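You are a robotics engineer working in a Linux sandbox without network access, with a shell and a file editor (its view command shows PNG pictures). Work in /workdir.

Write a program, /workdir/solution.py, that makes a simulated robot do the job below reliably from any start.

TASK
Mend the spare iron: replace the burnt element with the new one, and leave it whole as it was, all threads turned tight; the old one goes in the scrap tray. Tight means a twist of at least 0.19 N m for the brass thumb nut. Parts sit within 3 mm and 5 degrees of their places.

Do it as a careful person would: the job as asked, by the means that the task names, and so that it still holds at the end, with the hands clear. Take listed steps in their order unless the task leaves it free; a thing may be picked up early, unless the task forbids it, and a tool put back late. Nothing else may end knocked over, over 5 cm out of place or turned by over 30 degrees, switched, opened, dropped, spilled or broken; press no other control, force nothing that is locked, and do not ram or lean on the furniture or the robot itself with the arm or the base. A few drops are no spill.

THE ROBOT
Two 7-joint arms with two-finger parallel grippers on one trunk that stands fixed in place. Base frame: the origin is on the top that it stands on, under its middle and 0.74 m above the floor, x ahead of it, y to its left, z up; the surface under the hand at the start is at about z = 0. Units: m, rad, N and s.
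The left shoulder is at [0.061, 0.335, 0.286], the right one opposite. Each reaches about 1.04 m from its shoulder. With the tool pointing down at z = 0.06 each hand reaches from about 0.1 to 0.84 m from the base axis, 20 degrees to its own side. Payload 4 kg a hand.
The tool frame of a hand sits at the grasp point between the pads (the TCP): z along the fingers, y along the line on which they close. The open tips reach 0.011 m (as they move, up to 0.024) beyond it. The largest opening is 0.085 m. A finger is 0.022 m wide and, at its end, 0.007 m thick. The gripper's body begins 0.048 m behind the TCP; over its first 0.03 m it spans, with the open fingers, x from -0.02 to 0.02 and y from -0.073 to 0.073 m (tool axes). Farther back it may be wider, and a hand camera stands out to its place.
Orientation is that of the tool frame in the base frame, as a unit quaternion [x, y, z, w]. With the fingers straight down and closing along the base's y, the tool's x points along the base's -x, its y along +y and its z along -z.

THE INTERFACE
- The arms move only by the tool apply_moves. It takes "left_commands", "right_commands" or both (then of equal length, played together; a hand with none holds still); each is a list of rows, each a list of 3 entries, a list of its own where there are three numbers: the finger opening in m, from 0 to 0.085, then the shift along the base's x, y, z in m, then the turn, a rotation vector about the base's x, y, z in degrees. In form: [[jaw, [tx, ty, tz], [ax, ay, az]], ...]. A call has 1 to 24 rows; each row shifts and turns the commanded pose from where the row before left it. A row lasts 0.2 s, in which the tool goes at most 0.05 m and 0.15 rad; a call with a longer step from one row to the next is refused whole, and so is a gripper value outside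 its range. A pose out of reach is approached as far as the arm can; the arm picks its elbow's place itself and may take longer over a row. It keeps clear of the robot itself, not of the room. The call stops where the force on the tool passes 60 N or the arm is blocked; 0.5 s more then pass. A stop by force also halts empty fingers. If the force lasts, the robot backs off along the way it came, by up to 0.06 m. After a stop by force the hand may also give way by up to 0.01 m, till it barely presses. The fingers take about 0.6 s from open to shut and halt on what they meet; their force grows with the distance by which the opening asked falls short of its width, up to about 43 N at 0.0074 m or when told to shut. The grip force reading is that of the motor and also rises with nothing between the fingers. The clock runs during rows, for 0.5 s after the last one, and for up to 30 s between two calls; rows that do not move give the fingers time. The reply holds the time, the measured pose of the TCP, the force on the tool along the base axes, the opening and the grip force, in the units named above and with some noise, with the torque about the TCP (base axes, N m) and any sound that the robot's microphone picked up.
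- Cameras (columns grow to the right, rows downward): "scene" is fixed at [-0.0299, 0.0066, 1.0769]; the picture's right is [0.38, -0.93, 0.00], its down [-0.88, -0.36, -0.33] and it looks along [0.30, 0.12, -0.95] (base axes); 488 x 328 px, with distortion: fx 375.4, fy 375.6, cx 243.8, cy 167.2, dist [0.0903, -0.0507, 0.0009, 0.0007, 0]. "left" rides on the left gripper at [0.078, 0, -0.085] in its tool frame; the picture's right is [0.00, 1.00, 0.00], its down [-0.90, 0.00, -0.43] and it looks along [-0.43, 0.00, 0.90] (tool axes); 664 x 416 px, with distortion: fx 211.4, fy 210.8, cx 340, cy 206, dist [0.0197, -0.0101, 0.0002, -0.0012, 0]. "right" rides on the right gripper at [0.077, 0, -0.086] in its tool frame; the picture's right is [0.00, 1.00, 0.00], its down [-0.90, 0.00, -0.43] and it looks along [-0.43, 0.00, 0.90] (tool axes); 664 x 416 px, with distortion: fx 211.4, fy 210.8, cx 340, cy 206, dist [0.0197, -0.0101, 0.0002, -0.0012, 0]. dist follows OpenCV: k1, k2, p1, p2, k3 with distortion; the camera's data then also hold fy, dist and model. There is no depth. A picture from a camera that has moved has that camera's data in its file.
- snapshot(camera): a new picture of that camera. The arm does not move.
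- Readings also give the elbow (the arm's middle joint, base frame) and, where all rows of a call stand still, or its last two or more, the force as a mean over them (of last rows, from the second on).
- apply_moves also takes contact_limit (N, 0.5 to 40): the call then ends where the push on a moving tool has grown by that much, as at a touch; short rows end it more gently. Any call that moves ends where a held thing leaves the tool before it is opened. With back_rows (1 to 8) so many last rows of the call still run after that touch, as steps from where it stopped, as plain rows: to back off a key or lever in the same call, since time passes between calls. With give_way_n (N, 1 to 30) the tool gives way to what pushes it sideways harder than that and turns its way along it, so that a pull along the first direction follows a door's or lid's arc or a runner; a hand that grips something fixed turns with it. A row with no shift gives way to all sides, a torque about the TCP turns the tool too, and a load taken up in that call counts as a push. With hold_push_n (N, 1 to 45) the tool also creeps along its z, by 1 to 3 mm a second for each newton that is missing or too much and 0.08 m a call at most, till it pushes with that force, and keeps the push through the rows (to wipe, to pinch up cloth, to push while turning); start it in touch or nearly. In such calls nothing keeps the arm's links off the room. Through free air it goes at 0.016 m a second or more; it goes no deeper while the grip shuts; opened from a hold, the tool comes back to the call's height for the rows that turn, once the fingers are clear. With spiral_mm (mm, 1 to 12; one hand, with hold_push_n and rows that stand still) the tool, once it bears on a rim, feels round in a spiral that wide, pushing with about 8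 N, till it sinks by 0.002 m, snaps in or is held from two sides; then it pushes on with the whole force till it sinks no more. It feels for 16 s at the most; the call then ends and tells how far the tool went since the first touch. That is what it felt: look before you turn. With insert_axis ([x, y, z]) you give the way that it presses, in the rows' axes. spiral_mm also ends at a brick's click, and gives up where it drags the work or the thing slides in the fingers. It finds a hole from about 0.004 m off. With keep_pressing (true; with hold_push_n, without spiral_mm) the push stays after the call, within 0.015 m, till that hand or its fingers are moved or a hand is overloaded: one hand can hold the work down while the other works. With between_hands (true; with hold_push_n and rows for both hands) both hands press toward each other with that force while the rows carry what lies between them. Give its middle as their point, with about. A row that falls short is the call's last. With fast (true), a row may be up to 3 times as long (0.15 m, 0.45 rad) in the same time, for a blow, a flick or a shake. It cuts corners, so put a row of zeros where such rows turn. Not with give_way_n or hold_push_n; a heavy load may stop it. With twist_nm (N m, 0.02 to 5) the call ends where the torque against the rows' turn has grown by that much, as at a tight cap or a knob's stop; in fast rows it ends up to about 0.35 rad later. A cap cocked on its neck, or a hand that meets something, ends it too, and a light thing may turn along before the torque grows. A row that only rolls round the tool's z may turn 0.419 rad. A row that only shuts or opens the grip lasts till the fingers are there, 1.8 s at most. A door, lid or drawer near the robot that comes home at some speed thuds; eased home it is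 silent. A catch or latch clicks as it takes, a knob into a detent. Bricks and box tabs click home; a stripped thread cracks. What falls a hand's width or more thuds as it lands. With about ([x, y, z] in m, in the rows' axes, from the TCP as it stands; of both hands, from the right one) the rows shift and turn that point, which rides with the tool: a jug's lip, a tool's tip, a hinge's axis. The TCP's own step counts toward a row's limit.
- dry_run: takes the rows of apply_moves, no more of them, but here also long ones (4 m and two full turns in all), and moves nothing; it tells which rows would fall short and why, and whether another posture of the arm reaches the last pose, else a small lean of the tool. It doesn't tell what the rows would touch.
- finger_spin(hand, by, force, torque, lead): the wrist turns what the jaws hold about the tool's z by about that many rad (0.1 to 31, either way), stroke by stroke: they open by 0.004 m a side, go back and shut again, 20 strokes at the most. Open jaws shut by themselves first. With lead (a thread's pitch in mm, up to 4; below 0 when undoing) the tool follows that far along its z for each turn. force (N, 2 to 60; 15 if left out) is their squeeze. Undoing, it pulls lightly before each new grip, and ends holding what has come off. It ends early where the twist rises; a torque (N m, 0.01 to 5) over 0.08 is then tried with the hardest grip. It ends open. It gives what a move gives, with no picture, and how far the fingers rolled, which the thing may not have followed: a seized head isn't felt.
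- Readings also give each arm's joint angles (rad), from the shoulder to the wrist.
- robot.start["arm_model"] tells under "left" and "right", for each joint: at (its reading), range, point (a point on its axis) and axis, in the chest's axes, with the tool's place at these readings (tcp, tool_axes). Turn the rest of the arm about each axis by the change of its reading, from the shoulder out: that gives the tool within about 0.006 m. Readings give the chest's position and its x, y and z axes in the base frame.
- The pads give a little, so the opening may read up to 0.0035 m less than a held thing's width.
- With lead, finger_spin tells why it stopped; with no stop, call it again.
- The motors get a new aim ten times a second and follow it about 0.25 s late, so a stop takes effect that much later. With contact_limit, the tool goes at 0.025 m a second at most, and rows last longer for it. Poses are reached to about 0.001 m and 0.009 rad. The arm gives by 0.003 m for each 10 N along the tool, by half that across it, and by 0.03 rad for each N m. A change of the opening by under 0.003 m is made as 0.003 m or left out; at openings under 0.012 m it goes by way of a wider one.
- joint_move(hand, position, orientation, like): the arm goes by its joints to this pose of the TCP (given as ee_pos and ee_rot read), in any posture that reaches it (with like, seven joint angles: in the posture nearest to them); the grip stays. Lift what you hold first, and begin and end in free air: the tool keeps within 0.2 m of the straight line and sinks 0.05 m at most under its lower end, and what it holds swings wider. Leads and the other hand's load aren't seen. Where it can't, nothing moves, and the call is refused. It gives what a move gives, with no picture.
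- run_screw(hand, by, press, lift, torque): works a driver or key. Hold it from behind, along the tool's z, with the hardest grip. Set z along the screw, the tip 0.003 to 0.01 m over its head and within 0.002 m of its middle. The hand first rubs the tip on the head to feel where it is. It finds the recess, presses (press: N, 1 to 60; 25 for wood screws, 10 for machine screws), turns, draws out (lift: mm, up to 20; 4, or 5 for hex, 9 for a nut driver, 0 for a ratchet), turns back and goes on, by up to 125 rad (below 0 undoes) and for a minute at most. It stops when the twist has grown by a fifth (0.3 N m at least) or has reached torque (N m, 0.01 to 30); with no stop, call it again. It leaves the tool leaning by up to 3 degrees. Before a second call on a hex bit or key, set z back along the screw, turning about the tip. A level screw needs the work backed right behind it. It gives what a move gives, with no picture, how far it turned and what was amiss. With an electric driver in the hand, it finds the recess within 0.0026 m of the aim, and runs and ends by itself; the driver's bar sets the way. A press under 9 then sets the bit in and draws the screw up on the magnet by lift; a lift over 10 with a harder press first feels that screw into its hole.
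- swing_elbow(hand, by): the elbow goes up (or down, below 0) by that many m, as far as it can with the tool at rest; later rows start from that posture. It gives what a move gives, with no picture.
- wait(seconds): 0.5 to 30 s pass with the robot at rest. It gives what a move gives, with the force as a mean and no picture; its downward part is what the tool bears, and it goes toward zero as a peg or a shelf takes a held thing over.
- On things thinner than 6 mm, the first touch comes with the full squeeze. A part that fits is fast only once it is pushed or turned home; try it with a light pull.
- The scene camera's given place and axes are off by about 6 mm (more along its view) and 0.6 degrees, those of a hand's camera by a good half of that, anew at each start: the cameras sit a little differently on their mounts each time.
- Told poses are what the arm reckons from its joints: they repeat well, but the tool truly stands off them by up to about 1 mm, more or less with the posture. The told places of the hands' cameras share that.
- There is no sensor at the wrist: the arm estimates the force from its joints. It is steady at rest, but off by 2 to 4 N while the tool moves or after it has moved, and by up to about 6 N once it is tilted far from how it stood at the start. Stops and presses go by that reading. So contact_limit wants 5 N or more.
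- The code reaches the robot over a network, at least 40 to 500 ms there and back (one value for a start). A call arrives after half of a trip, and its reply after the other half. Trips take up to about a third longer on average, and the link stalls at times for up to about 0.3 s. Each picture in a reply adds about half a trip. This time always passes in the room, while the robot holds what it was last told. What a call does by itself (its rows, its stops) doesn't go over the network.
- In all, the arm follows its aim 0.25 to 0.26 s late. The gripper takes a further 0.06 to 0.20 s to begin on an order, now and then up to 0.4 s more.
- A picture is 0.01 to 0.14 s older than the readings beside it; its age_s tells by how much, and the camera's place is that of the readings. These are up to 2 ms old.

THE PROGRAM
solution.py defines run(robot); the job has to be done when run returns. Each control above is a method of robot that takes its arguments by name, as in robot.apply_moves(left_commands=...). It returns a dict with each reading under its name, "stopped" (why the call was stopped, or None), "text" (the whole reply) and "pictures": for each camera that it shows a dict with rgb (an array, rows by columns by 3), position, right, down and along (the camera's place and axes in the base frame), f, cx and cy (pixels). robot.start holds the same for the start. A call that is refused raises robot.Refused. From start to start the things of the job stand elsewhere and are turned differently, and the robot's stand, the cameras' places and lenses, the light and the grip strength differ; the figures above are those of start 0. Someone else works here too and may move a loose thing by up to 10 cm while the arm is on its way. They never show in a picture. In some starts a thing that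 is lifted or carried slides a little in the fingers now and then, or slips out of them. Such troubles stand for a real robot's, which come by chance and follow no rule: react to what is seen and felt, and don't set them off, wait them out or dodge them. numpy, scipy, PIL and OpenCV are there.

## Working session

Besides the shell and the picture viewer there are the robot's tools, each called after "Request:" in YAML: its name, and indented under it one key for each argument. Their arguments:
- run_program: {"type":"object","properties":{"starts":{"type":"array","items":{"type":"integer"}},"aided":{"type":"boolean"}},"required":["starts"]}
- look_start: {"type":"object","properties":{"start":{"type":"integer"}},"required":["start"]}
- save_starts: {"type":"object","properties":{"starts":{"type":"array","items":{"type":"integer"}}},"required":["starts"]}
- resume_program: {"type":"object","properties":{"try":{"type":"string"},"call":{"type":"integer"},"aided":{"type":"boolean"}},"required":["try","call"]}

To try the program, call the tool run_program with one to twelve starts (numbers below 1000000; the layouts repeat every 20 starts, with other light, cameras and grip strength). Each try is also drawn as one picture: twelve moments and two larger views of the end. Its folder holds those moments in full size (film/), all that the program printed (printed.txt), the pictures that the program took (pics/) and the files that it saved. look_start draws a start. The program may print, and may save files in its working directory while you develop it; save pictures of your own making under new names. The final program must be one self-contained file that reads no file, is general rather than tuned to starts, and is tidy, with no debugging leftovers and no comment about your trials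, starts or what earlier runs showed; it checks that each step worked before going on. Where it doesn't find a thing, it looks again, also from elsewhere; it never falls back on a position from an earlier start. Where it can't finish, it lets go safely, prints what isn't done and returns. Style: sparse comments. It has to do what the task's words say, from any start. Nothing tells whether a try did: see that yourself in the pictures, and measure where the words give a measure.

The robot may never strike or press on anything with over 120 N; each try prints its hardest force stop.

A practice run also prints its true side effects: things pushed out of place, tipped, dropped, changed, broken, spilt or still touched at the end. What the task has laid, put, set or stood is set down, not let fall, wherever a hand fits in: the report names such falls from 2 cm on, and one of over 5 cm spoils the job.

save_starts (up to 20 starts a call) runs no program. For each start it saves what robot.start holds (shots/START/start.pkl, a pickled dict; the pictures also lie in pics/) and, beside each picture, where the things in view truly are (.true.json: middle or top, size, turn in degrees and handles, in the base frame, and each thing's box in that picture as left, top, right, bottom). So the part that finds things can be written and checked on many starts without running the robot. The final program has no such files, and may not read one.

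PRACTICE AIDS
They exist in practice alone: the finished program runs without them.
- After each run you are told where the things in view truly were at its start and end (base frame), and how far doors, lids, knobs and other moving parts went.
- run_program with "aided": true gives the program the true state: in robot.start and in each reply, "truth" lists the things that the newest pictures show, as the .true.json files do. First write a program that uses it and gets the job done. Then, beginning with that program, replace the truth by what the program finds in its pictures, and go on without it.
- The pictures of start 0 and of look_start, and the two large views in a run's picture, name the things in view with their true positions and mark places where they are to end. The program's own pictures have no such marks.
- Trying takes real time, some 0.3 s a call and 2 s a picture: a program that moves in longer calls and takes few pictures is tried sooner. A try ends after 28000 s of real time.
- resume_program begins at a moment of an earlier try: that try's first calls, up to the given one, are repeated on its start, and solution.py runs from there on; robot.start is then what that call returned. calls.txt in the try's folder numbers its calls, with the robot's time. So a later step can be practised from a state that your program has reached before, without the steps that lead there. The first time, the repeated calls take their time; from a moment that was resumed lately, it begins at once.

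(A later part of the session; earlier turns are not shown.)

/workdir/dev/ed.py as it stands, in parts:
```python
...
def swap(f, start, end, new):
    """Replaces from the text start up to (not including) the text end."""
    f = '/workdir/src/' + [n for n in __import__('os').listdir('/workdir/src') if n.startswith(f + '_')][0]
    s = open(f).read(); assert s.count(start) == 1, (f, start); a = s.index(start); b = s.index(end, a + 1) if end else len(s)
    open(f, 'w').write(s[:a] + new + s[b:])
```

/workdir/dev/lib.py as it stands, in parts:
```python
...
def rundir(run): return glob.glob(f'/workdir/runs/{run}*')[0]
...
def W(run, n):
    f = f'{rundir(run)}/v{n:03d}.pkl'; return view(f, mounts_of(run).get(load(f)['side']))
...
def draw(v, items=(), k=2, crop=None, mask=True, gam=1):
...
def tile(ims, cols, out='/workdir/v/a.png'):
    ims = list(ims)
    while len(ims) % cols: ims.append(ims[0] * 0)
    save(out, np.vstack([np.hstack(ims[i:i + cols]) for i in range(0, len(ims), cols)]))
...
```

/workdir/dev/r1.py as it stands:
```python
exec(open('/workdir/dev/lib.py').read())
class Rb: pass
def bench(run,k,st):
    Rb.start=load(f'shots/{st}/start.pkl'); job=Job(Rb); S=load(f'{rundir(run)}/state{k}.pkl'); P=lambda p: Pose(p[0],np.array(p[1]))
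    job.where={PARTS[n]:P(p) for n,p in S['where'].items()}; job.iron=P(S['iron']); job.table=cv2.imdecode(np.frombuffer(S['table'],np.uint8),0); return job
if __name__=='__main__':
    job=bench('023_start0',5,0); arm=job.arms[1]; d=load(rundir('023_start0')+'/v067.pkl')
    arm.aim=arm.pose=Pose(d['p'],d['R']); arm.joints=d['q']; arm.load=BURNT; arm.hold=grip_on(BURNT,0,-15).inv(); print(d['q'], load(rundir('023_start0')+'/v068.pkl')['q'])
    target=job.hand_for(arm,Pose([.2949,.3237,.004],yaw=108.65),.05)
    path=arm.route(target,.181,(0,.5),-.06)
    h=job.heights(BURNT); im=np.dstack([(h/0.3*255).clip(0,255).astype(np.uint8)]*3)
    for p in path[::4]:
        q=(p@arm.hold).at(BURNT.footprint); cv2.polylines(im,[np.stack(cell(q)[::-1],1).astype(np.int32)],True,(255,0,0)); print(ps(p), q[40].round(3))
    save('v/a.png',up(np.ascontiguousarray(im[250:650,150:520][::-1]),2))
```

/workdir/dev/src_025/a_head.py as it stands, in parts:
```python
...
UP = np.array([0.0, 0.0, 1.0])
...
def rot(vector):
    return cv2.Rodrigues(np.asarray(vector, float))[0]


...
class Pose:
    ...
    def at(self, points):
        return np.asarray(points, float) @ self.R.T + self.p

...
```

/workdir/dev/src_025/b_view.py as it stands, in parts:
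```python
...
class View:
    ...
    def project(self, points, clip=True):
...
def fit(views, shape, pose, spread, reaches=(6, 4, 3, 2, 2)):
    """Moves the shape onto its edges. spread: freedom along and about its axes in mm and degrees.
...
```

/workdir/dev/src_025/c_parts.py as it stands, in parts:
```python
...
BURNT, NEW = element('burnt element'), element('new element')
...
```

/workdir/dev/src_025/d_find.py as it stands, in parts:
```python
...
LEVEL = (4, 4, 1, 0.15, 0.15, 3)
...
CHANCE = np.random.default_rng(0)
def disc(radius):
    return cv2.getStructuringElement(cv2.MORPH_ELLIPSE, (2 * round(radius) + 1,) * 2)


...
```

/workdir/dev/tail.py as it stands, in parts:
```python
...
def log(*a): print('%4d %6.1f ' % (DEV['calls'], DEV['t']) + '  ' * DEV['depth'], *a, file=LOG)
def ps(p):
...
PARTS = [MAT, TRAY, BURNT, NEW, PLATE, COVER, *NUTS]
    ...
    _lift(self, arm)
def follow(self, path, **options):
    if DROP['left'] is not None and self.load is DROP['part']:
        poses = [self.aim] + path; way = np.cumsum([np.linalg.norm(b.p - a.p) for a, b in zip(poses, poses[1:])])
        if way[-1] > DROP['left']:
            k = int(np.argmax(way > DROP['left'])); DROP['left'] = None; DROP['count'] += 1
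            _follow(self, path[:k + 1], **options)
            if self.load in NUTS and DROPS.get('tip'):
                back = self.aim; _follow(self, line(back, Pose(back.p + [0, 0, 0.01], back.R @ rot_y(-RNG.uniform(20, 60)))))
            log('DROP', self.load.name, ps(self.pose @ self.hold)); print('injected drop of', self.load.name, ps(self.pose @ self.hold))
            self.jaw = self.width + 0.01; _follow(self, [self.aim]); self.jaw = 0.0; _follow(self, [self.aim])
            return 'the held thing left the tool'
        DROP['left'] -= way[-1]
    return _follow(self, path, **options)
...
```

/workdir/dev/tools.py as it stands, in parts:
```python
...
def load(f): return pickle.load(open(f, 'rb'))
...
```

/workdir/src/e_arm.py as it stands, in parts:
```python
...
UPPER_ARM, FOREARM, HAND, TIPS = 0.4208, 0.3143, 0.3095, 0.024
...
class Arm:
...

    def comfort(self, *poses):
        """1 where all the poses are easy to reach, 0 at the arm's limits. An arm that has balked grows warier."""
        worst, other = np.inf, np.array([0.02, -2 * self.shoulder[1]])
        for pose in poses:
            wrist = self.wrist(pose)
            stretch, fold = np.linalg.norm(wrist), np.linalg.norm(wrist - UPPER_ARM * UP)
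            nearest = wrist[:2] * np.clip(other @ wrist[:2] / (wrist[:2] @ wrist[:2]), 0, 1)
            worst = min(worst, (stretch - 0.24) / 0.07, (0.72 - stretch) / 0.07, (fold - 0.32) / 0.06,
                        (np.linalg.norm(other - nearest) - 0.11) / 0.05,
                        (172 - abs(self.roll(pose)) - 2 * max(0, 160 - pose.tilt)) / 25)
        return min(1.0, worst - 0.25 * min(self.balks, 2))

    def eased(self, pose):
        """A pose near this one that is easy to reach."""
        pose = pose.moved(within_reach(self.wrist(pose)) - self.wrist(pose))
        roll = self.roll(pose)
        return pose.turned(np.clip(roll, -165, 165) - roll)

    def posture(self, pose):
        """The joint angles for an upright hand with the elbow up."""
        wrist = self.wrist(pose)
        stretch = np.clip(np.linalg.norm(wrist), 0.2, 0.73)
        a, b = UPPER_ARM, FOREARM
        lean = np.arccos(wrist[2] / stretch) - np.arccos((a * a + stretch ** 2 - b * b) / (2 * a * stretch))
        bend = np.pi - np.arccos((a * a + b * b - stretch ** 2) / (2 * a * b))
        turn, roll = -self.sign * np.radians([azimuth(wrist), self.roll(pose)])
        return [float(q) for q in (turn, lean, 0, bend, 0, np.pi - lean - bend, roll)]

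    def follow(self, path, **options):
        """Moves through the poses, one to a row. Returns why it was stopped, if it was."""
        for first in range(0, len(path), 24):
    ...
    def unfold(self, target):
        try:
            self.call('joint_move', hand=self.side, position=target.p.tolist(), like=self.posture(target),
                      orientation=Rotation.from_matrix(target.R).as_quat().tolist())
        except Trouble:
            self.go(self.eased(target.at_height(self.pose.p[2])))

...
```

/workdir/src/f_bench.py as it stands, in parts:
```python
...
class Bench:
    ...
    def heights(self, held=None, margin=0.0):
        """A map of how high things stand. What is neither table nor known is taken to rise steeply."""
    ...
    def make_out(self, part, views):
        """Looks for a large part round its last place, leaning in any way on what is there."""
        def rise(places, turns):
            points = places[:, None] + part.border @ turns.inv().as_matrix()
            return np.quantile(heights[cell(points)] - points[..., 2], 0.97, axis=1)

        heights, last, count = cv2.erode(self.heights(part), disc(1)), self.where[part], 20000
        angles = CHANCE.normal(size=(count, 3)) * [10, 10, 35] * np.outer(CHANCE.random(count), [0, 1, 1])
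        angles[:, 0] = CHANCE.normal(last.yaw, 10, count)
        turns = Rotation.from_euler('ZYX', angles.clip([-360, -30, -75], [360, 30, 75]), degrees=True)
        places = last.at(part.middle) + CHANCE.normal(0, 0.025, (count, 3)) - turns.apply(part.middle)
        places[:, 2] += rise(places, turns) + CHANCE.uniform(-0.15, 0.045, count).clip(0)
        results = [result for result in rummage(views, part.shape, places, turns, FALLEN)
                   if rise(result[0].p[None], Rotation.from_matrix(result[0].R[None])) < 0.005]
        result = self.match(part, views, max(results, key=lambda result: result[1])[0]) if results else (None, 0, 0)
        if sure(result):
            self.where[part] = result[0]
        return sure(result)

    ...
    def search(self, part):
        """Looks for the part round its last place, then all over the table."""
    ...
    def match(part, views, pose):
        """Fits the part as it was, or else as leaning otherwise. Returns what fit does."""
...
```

```bash
cd /workdir && grep -h -B2 "make_out" runs/026*/log.txt | grep "settle\|make_out" | sed 's/  */ /g' | cut -c1-150 | awk '/settle/{s=$0} /make_out/{print s " " $NF}' | sed 's/ d \[.*\] met/ met/'; grep -h -B1 " inspect" runs/026*/log.txt | grep settle | sed 's/  */ /g; s/ d \[.*\] met/ met/; s/settle \[[^]]*\]//' | uniq -f 8 | cut -c1-100
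```

```text
 289 643.2 settle [v61 v62 v63] cover (278.4 77.1 23.6 y-89.60 t0.39) met 0.82 vis 0.56 True
 317 715.0 settle [v67 v68 v69] cover (432.6 200.0 1.0 y-87.55 t0.15) met 0.89 vis 0.61 True
 355 783.5 settle [v79 v80 v81] pressure plate (278.1 77.5 25.0 y-89.39 t0.33) met 0.82 vis 0.65 True
 486 1001.2 settle [v119 v120 v121] pressure plate (453.9 -133.7 1.1 y-89.30 t0.38) met 0.99 vis 0.65 True
 253 453.9 settle [v58 v59 v60] new element (293.9 -160.3 -0.0 y-108.47 t0.27) met 0.92 vis 0.83 True
 271 485.3 settle [v63 v64 v65] new element (239.7 -146.1 0.6 y-116.74 t0.27) met 0.92 vis 0.84 True
 296 527.1 settle [v69 v70 v71] new element (242.2 -144.7 0.4 y-116.92 t0.16) met 0.91 vis 0.82 True
 322 574.4 settle [v75 v76 v77] new element (223.3 -50.6 21.6 y-90.74 t7.30) met 0.94 vis 0.88 True
 290 552.8 settle [v61 v62 v63] cover (414.1 174.6 -0.1 y-76.02 t0.41) met 0.90 vis 0.64 True
 194 360.5 settle [v40 v41 v42] cover (353.7 117.2 45.5 y-160.96 t83.54) met 0.38 vis 0.64 False
 223 465.9 settle [v50 v51 v52] cover (353.8 113.8 58.0 y-166.62 t83.59) met 0.42 vis 0.62 False
 254 575.2 settle [v60 v61 v62] cover (355.3 127.7 80.7 y4.69 t90.53) met 0.48 vis 0.59 False
 232 398.4 settle [v53 v54 v55] burnt element (222.6 146.0 29.6 y-32.85 t42.29) met 0.65 vis 0.74 True
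 229 422.3 settle [v52 v53 v54] burnt element (242.0 119.0 29.7 y-77.35 t2.42) met 0.74 vis 0.87 True
 280 523.8 settle [v65 v66 v67] new element (317.1 -311.5 8.3 y-129.45 t2.08) met 0.77 vis 0.79 True
 337 609.6 settle [v83 v84 v85] pressure plate (303.3 -63.0 13.9 y-99.95 t17.67) met 0.90 vis 0.58 True
 663 1291.0 settle [v167 v168 v169] pressure plate (506.9 481.5 -0.1 y-89.03 t0.11) met 0.95 vis 0.66 True
 706 1361.0 settle [v179 v180 v181] burnt element (330.8 189.5 20.9 y175.80 t17.05) met 0.87 vis 0.77 True
 353 772.0 settle [v78 v79 v80] cover (229.4 121.8 21.8 y-90.40 t0.05) met 0.90 vis 0.58 True
 486 983.0 settle [v115 v116 v117] pressure plate (374.5 -12.8 -1.2 y-89.91 t0.48) met 0.99 vis 0.64 True
 225 474.4 settle [v51 v52 v53] burnt element (227.0 -26.2 21.2 y-89.87 t0.26) met 0.76 vis 0.81 True
 251 530.0 settle [v58 v59 v60] burnt element (221.1 84.7 10.7 y-85.90 t16.03) met 0.46 vis 0.77 False
 277 616.6 settle [v68 v69 v70] burnt element (213.0 85.0 17.3 y-79.44 t15.73) met 0.37 vis 0.82 False
 244 516.7 settle [v54 v55 v56] cover (391.9 75.1 5.3 y-83.23 t4.25) met 0.89 vis 0.60 True
 273 568.9 settle [v61 v62 v63] cover (432.3 96.1 -0.5 y-90.20 t0.95) met 0.90 vis 0.59 True
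 314 638.6 settle [v73 v74 v75] pressure plate (390.1 -117.6 30.2 y-88.61 t10.75) met 0.93 vis 0.65 True
 377 777.7 settle [v89 v90 v91] new element (247.9 -390.0 -0.4 y-45.19 t0.20) met 0.93 vis 0.81 True
 140 298.3  heel nut (279.5 173.5 62.9 y-88.02 t0.00) met 0.89 vis 0.47
 196 416.8  heel nut (320.3 125.2 70.6 y-94.71 t180.00) met 0.86 vis 0.56
 231 486.2  heel nut (384.7 -114.5 14.3 y-71.59 t180.00) met 0.85 vis 0.56
 268 565.3  heel nut (502.6 -249.7 12.8 y43.62 t90.00) met 0.80 vis 0.52
 301 629.1  heel nut (528.1 -224.8 14.0 y92.48 t180.00) met 0.85 vis 0.56
 338 705.0  heel nut (497.6 -244.0 13.0 y44.62 t90.00) met 0.81 vis 0.52
 204 457.5  nose nut (247.8 -128.1 23.1 y-161.61 t90.00) met 0.78 vis 0.42
 247 557.3  nose nut (435.8 -172.8 1.0 y-5.29 t0.00) met 0.61 vis 0.47
 180 352.7  nose nut (281.3 -106.3 62.6 y-90.56 t0.00) met 0.89 vis 0.47
 224 428.7  nose nut (281.4 -106.3 62.9 y-96.31 t0.00) met 0.87 vis 0.47
 111 246.3  heel nut (280.5 173.6 62.5 y-157.32 t0.00) met 0.81 vis 0.47
 165 357.4  heel nut (290.9 153.0 70.4 y81.72 t180.00) met 0.82 vis 0.56
 235 489.0  heel nut (384.0 -114.2 14.1 y51.51 t180.00) met 0.83 vis 0.56
 272 567.0  heel nut (492.3 -252.2 12.7 y44.47 t90.00) met 0.74 vis 0.52
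 183 350.9  nose nut (229.2 -93.9 22.6 y-123.25 t180.00) met 0.88 vis 0.56
 216 417.7  nose nut (302.0 -101.5 27.2 y143.94 t149.32) met 0.86 vis 0.56
 245 479.2  nose nut (301.8 -101.6 27.5 y144.88 t148.99) met 0.83 vis 0.56
 276 541.9  nose nut (302.0 -101.7 27.5 y143.33 t148.73) met 0.77 vis 0.56
 305 603.8  nose nut (302.0 -101.6 27.8 y143.96 t149.66) met 0.82 vis 0.56
 334 666.0  nose nut (301.8 -101.6 27.4 y144.37 t149.79) met 0.71 vis 0.56
 363 727.3  nose nut (302.0 -101.8 27.4 y145.94 t148.68) met 0.83 vis 0.56
 392 788.4  nose nut (301.9 -101.6 27.7 y143.85 t149.08) met 0.77 vis 0.56
 421 849.2  nose nut (302.1 -101.4 27.4 y145.99 t149.07) met 0.83 vis 0.56
 450 910.7  nose nut (302.0 -101.7 27.6 y145.48 t149.25) met 0.83 vis 0.56
 482 973.2  nose nut (301.9 -101.7 27.4 y144.02 t149.09) met 0.84 vis 0.56
 525 1063.7  nose nut (500.9 342.5 12.8 y44.41 t90.00) met 0.78 vis 0.52
 566 1143.5  nose nut (434.5 -127.0 0.3 y-21.77 t0.00) met 0.80 vis 0.47
 109 263.1  heel nut (269.4 37.9 7.1 y-5.48 t90.00) met 0.49 vis 0.53
 120 296.8  heel nut (267.2 44.5 72.0 y131.32 t180.00) met 0.75 vis 0.56
 172 405.1  heel nut (414.4 -582.2 13.6 y1.50 t90.00) met 0.82 vis 0.52
 210 493.2  heel nut (496.1 265.8 0.1 y67.13 t0.00) met 0.95 vis 0.47
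 107 237.9  heel nut (349.3 -18.0 9.5 y125.68 t0.00) met 0.82 vis 0.47
```

```bash
cd /workdir && cat > dev/m6.py <<'EOF'
"""replays make_out: m6.py RUNGLOB [repeats]"""
exec(open('/workdir/dev/r1.py').read().split("if __name__")[0])
import re,time
from multiprocessing import Pool
cases=[]
for f in sorted(glob.glob(f'runs/{sys.argv[1]}*/log.txt')):
    run=f.split('/')[1]; yaw=None; seen=set()
    for l in open(f):
        if m:=re.search(r'===== (\d+)',l): k=int(m[1]); yaw=None
        if m:=re.search(r'DROP .* y(\S+) t',l): yaw=float(m[1])
        if m:=re.search(r'look_round \[(.*?)\] 0.2',l): pt=np.array(m[1].split(),float)
        if m:=re.search(r'make_out (.*) \[(.*)\] -> (\w+)',l): cases.append((run,k,m[1],[int(x[1:]) for x in m[2].split()],pt,yaw,m[3]))
def one(c):
    run,k,name,ns,pt,yaw,was=c; job=bench(run,k,int(run.split('start')[1])); part=PARTS[name]
    job.where[part]=Pose(pt+[0,0,.08],yaw=job.where[part].yaw if yaw is None else yaw)@Pose(-part.middle); last=job.where[part]
    vs=[W(run,n) for n in ns]; T=[t for v in vs for t in v.truth if name in t['name'] and 'tilt' in t]; out=[]; t0=time.time()
    for r in range(int(sys.argv[2]) if len(sys.argv)>2 else 1):
        job.where[part]=last; ok=job.make_out(part,vs); p=job.where[part]
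        out.append('%.2f y%.0f t%.0f'%(job.match(part,vs,p)[1],p.yaw,p.tilt) if ok else 'NO')
    return '%s %s v%d was %s | truth %s | %s %.0fs'%(run[4:],name[:5],ns[0],was,(T[0]['yaw'],T[0]['tilt']) if T else '',' ; '.join(out),time.time()-t0)
if len(sys.argv)>3: cases=[c for c in cases if re.search(sys.argv[3],'%s v%d'%(c[0],c[3][0]))]
with Pool(2) as p:
    for r in p.imap(one,cases): print(r,flush=True)
EOF
python - <<'EOF'
import sys; sys.path.insert(0,'dev'); from ed import *
swap('f', "        heights, last, count = cv2.erode", "        places = last.at(part.middle)", """        heights, last, count = cv2.erode(self.heights(part), disc(1)), self.where[part], 40000
        angles = CHANCE.uniform(-1, 1, (count, 3)) * [0, 45, 80] * CHANCE.random((count, 1)) ** 0.5
        angles[:, 0] = CHANCE.normal(last.yaw, 12, count)
        turns = Rotation.from_euler('ZYX', angles, degrees=True)
""")
EOF
export OMP_NUM_THREADS=1; time python dev/m6.py 026 2
```

```text
start10 cover v61 was True | truth (-90.0, 0) | 0.83 y-90 t0 ; 0.83 y-90 t0 7s
start10 cover v67 was True | truth (-88.0, 0) | 0.90 y-88 t0 ; 0.90 y-88 t0 7s
start10 press v79 was True | truth (-90.0, 0) | 0.83 y-89 t0 ; 0.83 y-89 t0 7s
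start10 press v119 was True | truth (-90.0, 0) | 0.99 y-89 t0 ; 0.99 y-89 t0 7s
start11 new e v58 was True | truth (-108.0, 0) | 0.92 y-108 t0 ; 0.92 y-108 t0 6s
start11 new e v63 was True | truth (-117.0, 0) | 0.92 y-117 t0 ; 0.92 y-117 t0 5s
start11 new e v69 was True | truth (-117.0, 0) | 0.91 y-117 t0 ; 0.91 y-117 t0 5s
start11 new e v75 was True | truth (-91.0, 7) | 0.94 y-91 t7 ; 0.94 y-91 t7 5s
start13 cover v61 was True | truth (-76.0, 0) | 0.90 y-76 t0 ; 0.90 y-76 t0 7s
start15 cover v40 was False | truth (-89.0, 126) | NO ; NO 8s
start15 cover v50 was False | truth (-89.0, 126) | NO ; NO 8s
start15 cover v60 was False | truth (-89.0, 126) | NO ; NO 8s
start19 burnt v53 was True | truth (-29.0, 42) | 0.65 y-33 t42 ; 0.65 y-33 t42 7s
start2 burnt v52 was True | truth (-77.0, 3) | 0.74 y-77 t2 ; 0.74 y-77 t2 6s
start2 new e v65 was True | truth (-130.0, 2) | 0.76 y-129 t2 ; 0.77 y-129 t2 6s
start2 press v83 was True | truth (-99.0, 19) | 0.90 y-100 t18 ; 0.90 y-100 t18 7s
start5 press v167 was True | truth (-89.0, 0) | 0.95 y-89 t0 ; 0.95 y-89 t0 8s
start5 burnt v179 was True | truth (176.0, 17) | NO ; NO 7s
start7 cover v78 was True | truth (-90.0, 0) | 0.90 y-90 t0 ; 0.90 y-90 t0 8s
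start7 press v115 was True | truth (-90.0, 0) | 0.99 y-90 t0 ; 0.99 y-90 t0 8s
start8 burnt v51 was True | truth (-90.0, 0) | 0.76 y-90 t0 ; 0.75 y-90 t0 7s
start8 burnt v58 was False | truth (-78.0, 32) | 0.64 y-78 t32 ; 0.64 y-78 t32 8s
start8 burnt v68 was False | truth (-78.0, 32) | 0.61 y-78 t32 ; 0.61 y-78 t32 7s
start9 cover v54 was True | truth (-83.0, 5) | 0.89 y-83 t4 ; 0.88 y-83 t4 8s
start9 cover v61 was True | truth (-90.0, 0) | 0.90 y-90 t0 ; 0.90 y-90 t0 8s
start9 press v73 was True | truth (-87.0, 11) | 0.93 y-89 t11 ; 0.93 y-89 t11 8s
start9 new e v89 was True | truth (-45.0, 0) | 0.92 y-45 t0 ; 0.92 y-45 t0 6s
real	1m37.978s
user	3m6.753s
sys	0m2.357s
```

```bash
cd /workdir && python - <<'EOF'
exec(open('/workdir/dev/r1.py').read().split("if __name__")[0])
ims=[]
for run,ns,pt,yaw in (('026_start8',(58,59,60),[.2322,-.0199,.08],-86),('026_start19',(53,54,55),None,-28.4)):
    job=bench(run,5,int(run.split('start')[1])); vs=[W(run,n) for n in ns]
    job.where[BURNT]=Pose(pt,yaw=yaw)@Pose(-BURNT.middle) if pt else Pose([.235,.1344,.12],yaw=yaw)
    print(job.make_out(BURNT,vs)); p=job.where[BURNT]; print(ps(p), Rotation.from_matrix(p.R).as_euler('ZYX',degrees=True),[fit([v],BURNT.shape,p,LEVEL)[1:] for v in vs])
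    for v in vs:
        u,w=v.project(p.at(BURNT.middle)).round().astype(int); u=np.clip(u,110,554); w=np.clip(w,110,306)
        ims.append(draw(v,[(BURNT.shape,p)],3,(u-110,w-110,u+110,w+110),gam=.8))
tile(ims,3)
EOF
```

```text
True
(218.0 73.7 6.9 y-78.28 t31.69) [-78.385 -31.687   0.193] [(np.float32(0.56072456), 0.7446808510638298), (np.float32(0.70558697), 0.8), (np.float32(0.62588525), 0.7404255319148936)]
True
(222.6 146.0 29.6 y-32.86 t42.24) [-28.931  -4.37  -42.055] [(np.float32(0.5118428), 0.7404255319148936), (np.float32(0.64305687), 0.7404255319148936), (np.float32(0.7674313), 0.7404255319148936)]
```

View /workdir/v/a.png

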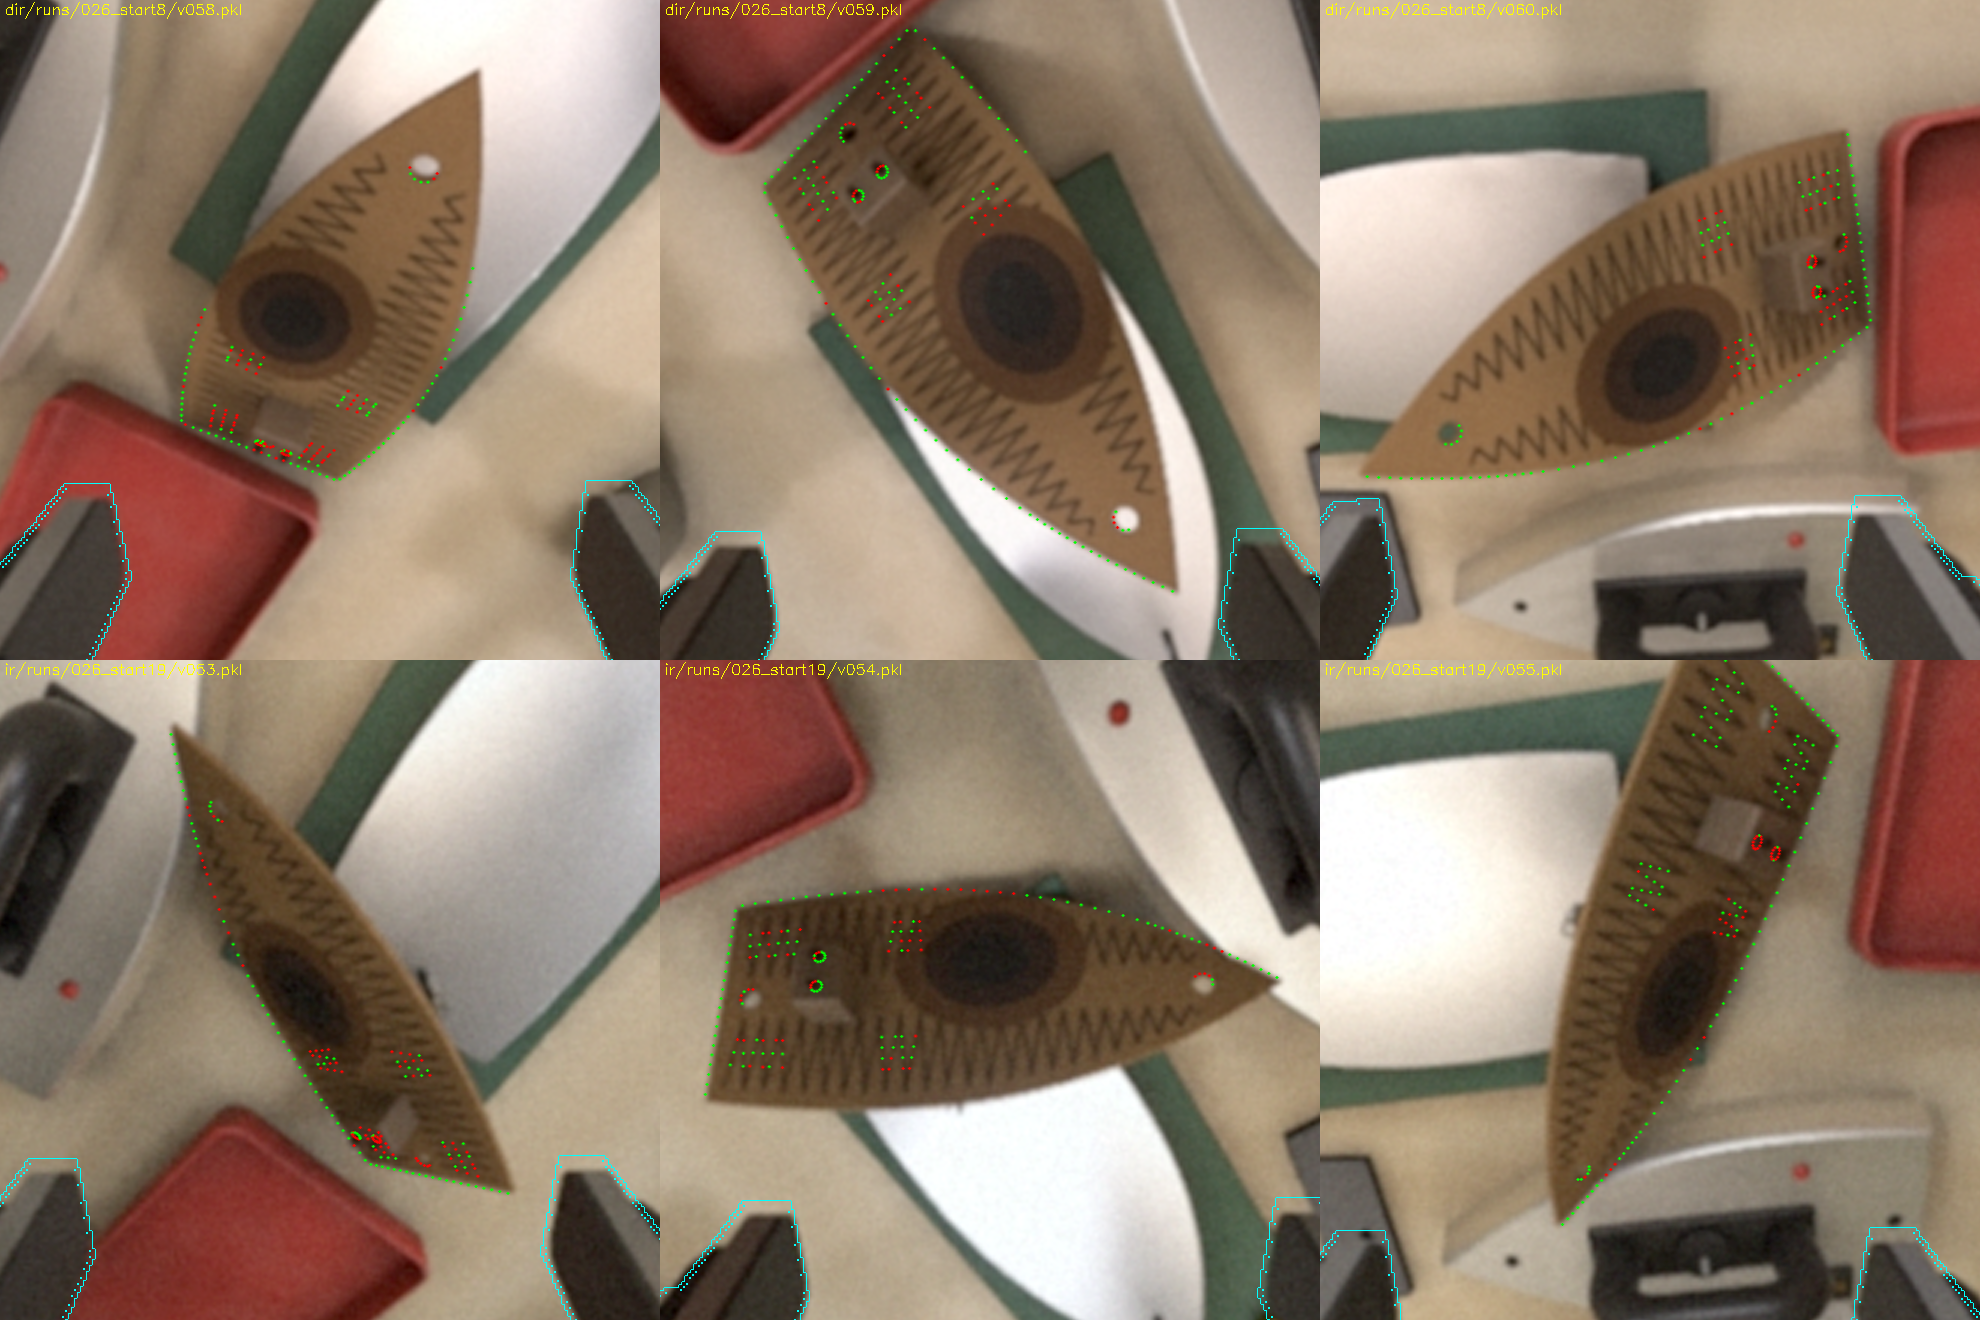

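```bash
cd /workdir && python - <<'EOF'
import sys; sys.path.insert(0,'dev'); from ed import *
swap('e', "    def comfort(self, *poses):", "    def eased(", '''    def comfort(self, *poses):
        """1 where all the poses are easy to reach, 0 at the arm's limits. An arm that has balked grows warier."""
        worst, other = np.inf, np.array([0.02, -2 * self.shoulder[1]])
        for pose in poses:
            wrist = self.wrist(pose)
            stretch, fold = np.linalg.norm(wrist), np.linalg.norm(wrist - UPPER_ARM * UP)
            nearest = wrist[:2] * np.clip(other @ wrist[:2] / (wrist[:2] @ wrist[:2]), 0, 1)
            twist, pitch, roll = np.abs(np.degrees(self.posture(pose)[4:]))
            worst = min(worst, (stretch - 0.24) / 0.07, (0.72 - stretch) / 0.07, (fold - 0.32) / 0.06,
                        (np.linalg.norm(other - nearest) - 0.11) / 0.05,
                        (100 - twist) / 25, (114 - pitch) / 12, (172 - roll) / 25)
        return min(1.0, worst - 0.25 * min(self.balks, 2))

''')
swap('e', "    def posture(self, pose):", "    def follow(", '''    def posture(self, pose):
        """The joint angles with the elbow up."""
        wrist, a, b = self.wrist(pose), UPPER_ARM, FOREARM
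        stretch = min(0.73, max(0.2, np.linalg.norm(wrist), abs(wrist[2])))
        lean = np.arccos(wrist[2] / stretch) - np.arccos((a * a + stretch ** 2 - b * b) / (2 * a * stretch))
        bend = np.pi - np.arccos((a * a + b * b - stretch ** 2) / (2 * a * b))
        turn = np.arctan2(wrist[1], wrist[0])
        hand = (rot(turn * UP) @ rot([0, lean + bend, 0])).T @ pose.R
        twist, pitch, roll = np.arctan2(hand[1, 2], hand[0, 2]), np.arccos(hand[2, 2]), np.arctan2(hand[2, 1], hand[2, 0])
        return np.array([-self.sign * turn, lean, 0, bend, -self.sign * twist, pitch, -self.sign * roll])

''')
sub('e', "like=self.posture(target),", "like=self.posture(target).tolist(),")
EOF
python - <<'EOF'
exec(open('/workdir/dev/r1.py').read().split("if __name__")[0])
job=bench('026_start7',2,7)
for run,ns in (('026_start7',(26,28,30,33,35,37)),('026_start0',(80,83)),('026_start5',range(40,150))):
    for n in ns:
        d=load(f'{rundir(run)}/v{n:03d}.pkl'); arm=job.arms[d['side']=='right']; p=Pose(d['p'],d['R'])
        if len(ns)<10 or p.tilt<160 or n==41: print(run[4:],n,d['side'],ps(p),np.degrees(d['q']).round(0),np.degrees(arm.posture(p)).round(0),'roll %.0f c %.2f'%(arm.roll(p),arm.comfort(p)))
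EOF
```

```text
start7 26 right (290.7 45.0 108.6 y-6.65 t179.84) [ 42.  34. -24. 103.  19.  46.  98.] [ 59.  32.   0. 104.  -0.  44. 115.] roll 115 c 1.00
start7 28 right (267.2 43.1 189.2 y-118.66 t179.77) [ 62.  23.   1. 101.  -1.  56.   1.] [ 61.  23.   0. 101.   0.  56.   1.] roll 1 c 1.00
start7 30 right (298.6 42.2 129.1 y176.44 t149.95) [ 50.  43.  13.  85. -29.  78. -30.] [ 43.  43.   0.  85.  22.  75. -36.] roll -46 c 1.00
start7 33 right (401.6 -585.2 63.8 y-179.90 t120.10) [ -34.   74.   57.  141. -111.  117.  175.] [ -74.   56.    0.  139.  114.   65. -164.] roll 74 c -0.54
start7 35 right (466.7 -587.4 79.6 y179.88 t149.26) [-17.  58.  16.  65.   1.  86.  29.] [-25.  58.   0.  64. -12.  87.  21.] roll 25 c 1.00
start7 37 right (417.7 -582.5 200.1 y144.72 t179.77) [-34.  23.   1.  98.  -0.  59.   0.] [-35.  24.   0.  97.  -0.  59.  -0.] roll -0 c 1.00
start0 80 right (533.1 -209.1 71.1 y-135.71 t150.06) [25. 59.  7. 63.  6. 86. 23.] [ 21.  59.   0.  63. -11.  86.  19.] roll 23 c 1.00
start0 83 right (414.1 -80.2 64.3 y179.80 t120.00) [ 80.  56.  12. 140. -61. -57. -22.] [  71.   56.    0.  140. -116.   66.  164.] roll -71 c -0.65
start5 41 left (228.8 -93.9 83.6 y41.94 t179.89) [ 57.  37. -16. 102.  14.  43.  57.] [ 68.  36.   0. 102.  -0.  42.  70.] roll -70 c 1.00
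start5 128 left (494.0 335.7 63.4 y-134.91 t119.98) [ 43.  55.   9. 132. -78. -54.  -9.] [  37.   55.    0.  132. -102.   61.  173.] roll 82 c -0.06
start5 135 left (536.3 377.0 70.3 y-135.81 t150.09) [-13.  56.   3.  69. -17.  82. -22.] [-15.  56.   0.  69.  14.  82. -24.] roll 30 c 1.00
start5 136 left (519.3 360.1 28.9 y-135.80 t150.19) [-12.  58.   3.  75. -17.  74. -21.] [-13.  58.   0.  75.  15.  74. -23.] roll 31 c 1.00
start5 137 left (519.9 360.6 68.2 y-135.75 t150.00) [-12.  54.   3.  74. -17.  79. -22.] [-14.  54.   0.  74.  15.  78. -24.] roll 31 c 1.00
start5 138 left (419.0 -126.7 64.2 y179.94 t120.10) [  94.   59.   24.  103.   77.   40. -153.] [  79.   57.    0.  102.  -89.   58. -156.] roll 79 c 0.45
```

```bash
cd /workdir && ls && wc -l src/*.py && cat build.py && ls runs | tail -15
```

```text
build.py
dev
pics
runs
shots
solution.py
src
start0
v
   73 src/a_head.py
  206 src/b_view.py
  141 src/c_parts.py
  173 src/d_find.py
  274 src/e_arm.py
  462 src/f_bench.py
  335 src/g_job.py
 1664 total
"""python build.py final | dev [last=N] [tries=N] [resume=RUN:STEP] [drops=nut:0.5,plate:0.3,max:3,tip:1,seed:0] [skip=3,4]"""
import sys, glob, pickle
src = ''.join(open(f).read() for f in sorted(glob.glob('/workdir/src/*.py')))
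if sys.argv[1] == 'dev':
    o = dict(a.split('=') for a in sys.argv[2:]); state, first = None, 0
    if 'resume' in o:
        run, first = o['resume'].split(':'); d = glob.glob(f'/workdir/runs/{run}*')[0]
        state = pickle.load(open(f'{d}/state{first}.pkl', 'rb')); print(d, 'call', state['calls'])
    model = {k: {'point': v['point']} for k, v in pickle.load(open('/workdir/shots/0/start.pkl', 'rb'))['arm_model'].items()}
    src += open('/workdir/dev/tail.py').read() + f"FIRST, LAST, TRIES = {first}, {o.get('last', 10)}, {o.get('tries', 4)}\nSTATE = {state!r}\nARM_MODEL = {model!r}\nDROPS = dict({o.get('drops', '').replace(':', '=')})\nSKIP = [{o.get('skip', '')}]\n"
    if 'extra' in o: src += open(o['extra']).read()
compile(src, 'solution.py', 'exec'); open('/workdir/solution.py', 'w').write(src); print(src.count('\n'), 'lines')
025_start5
025_start6
025_start8
026_start0
026_start10
026_start11
026_start13
026_start15
026_start19
026_start2
026_start3
026_start5
026_start7
026_start8
026_start9
```

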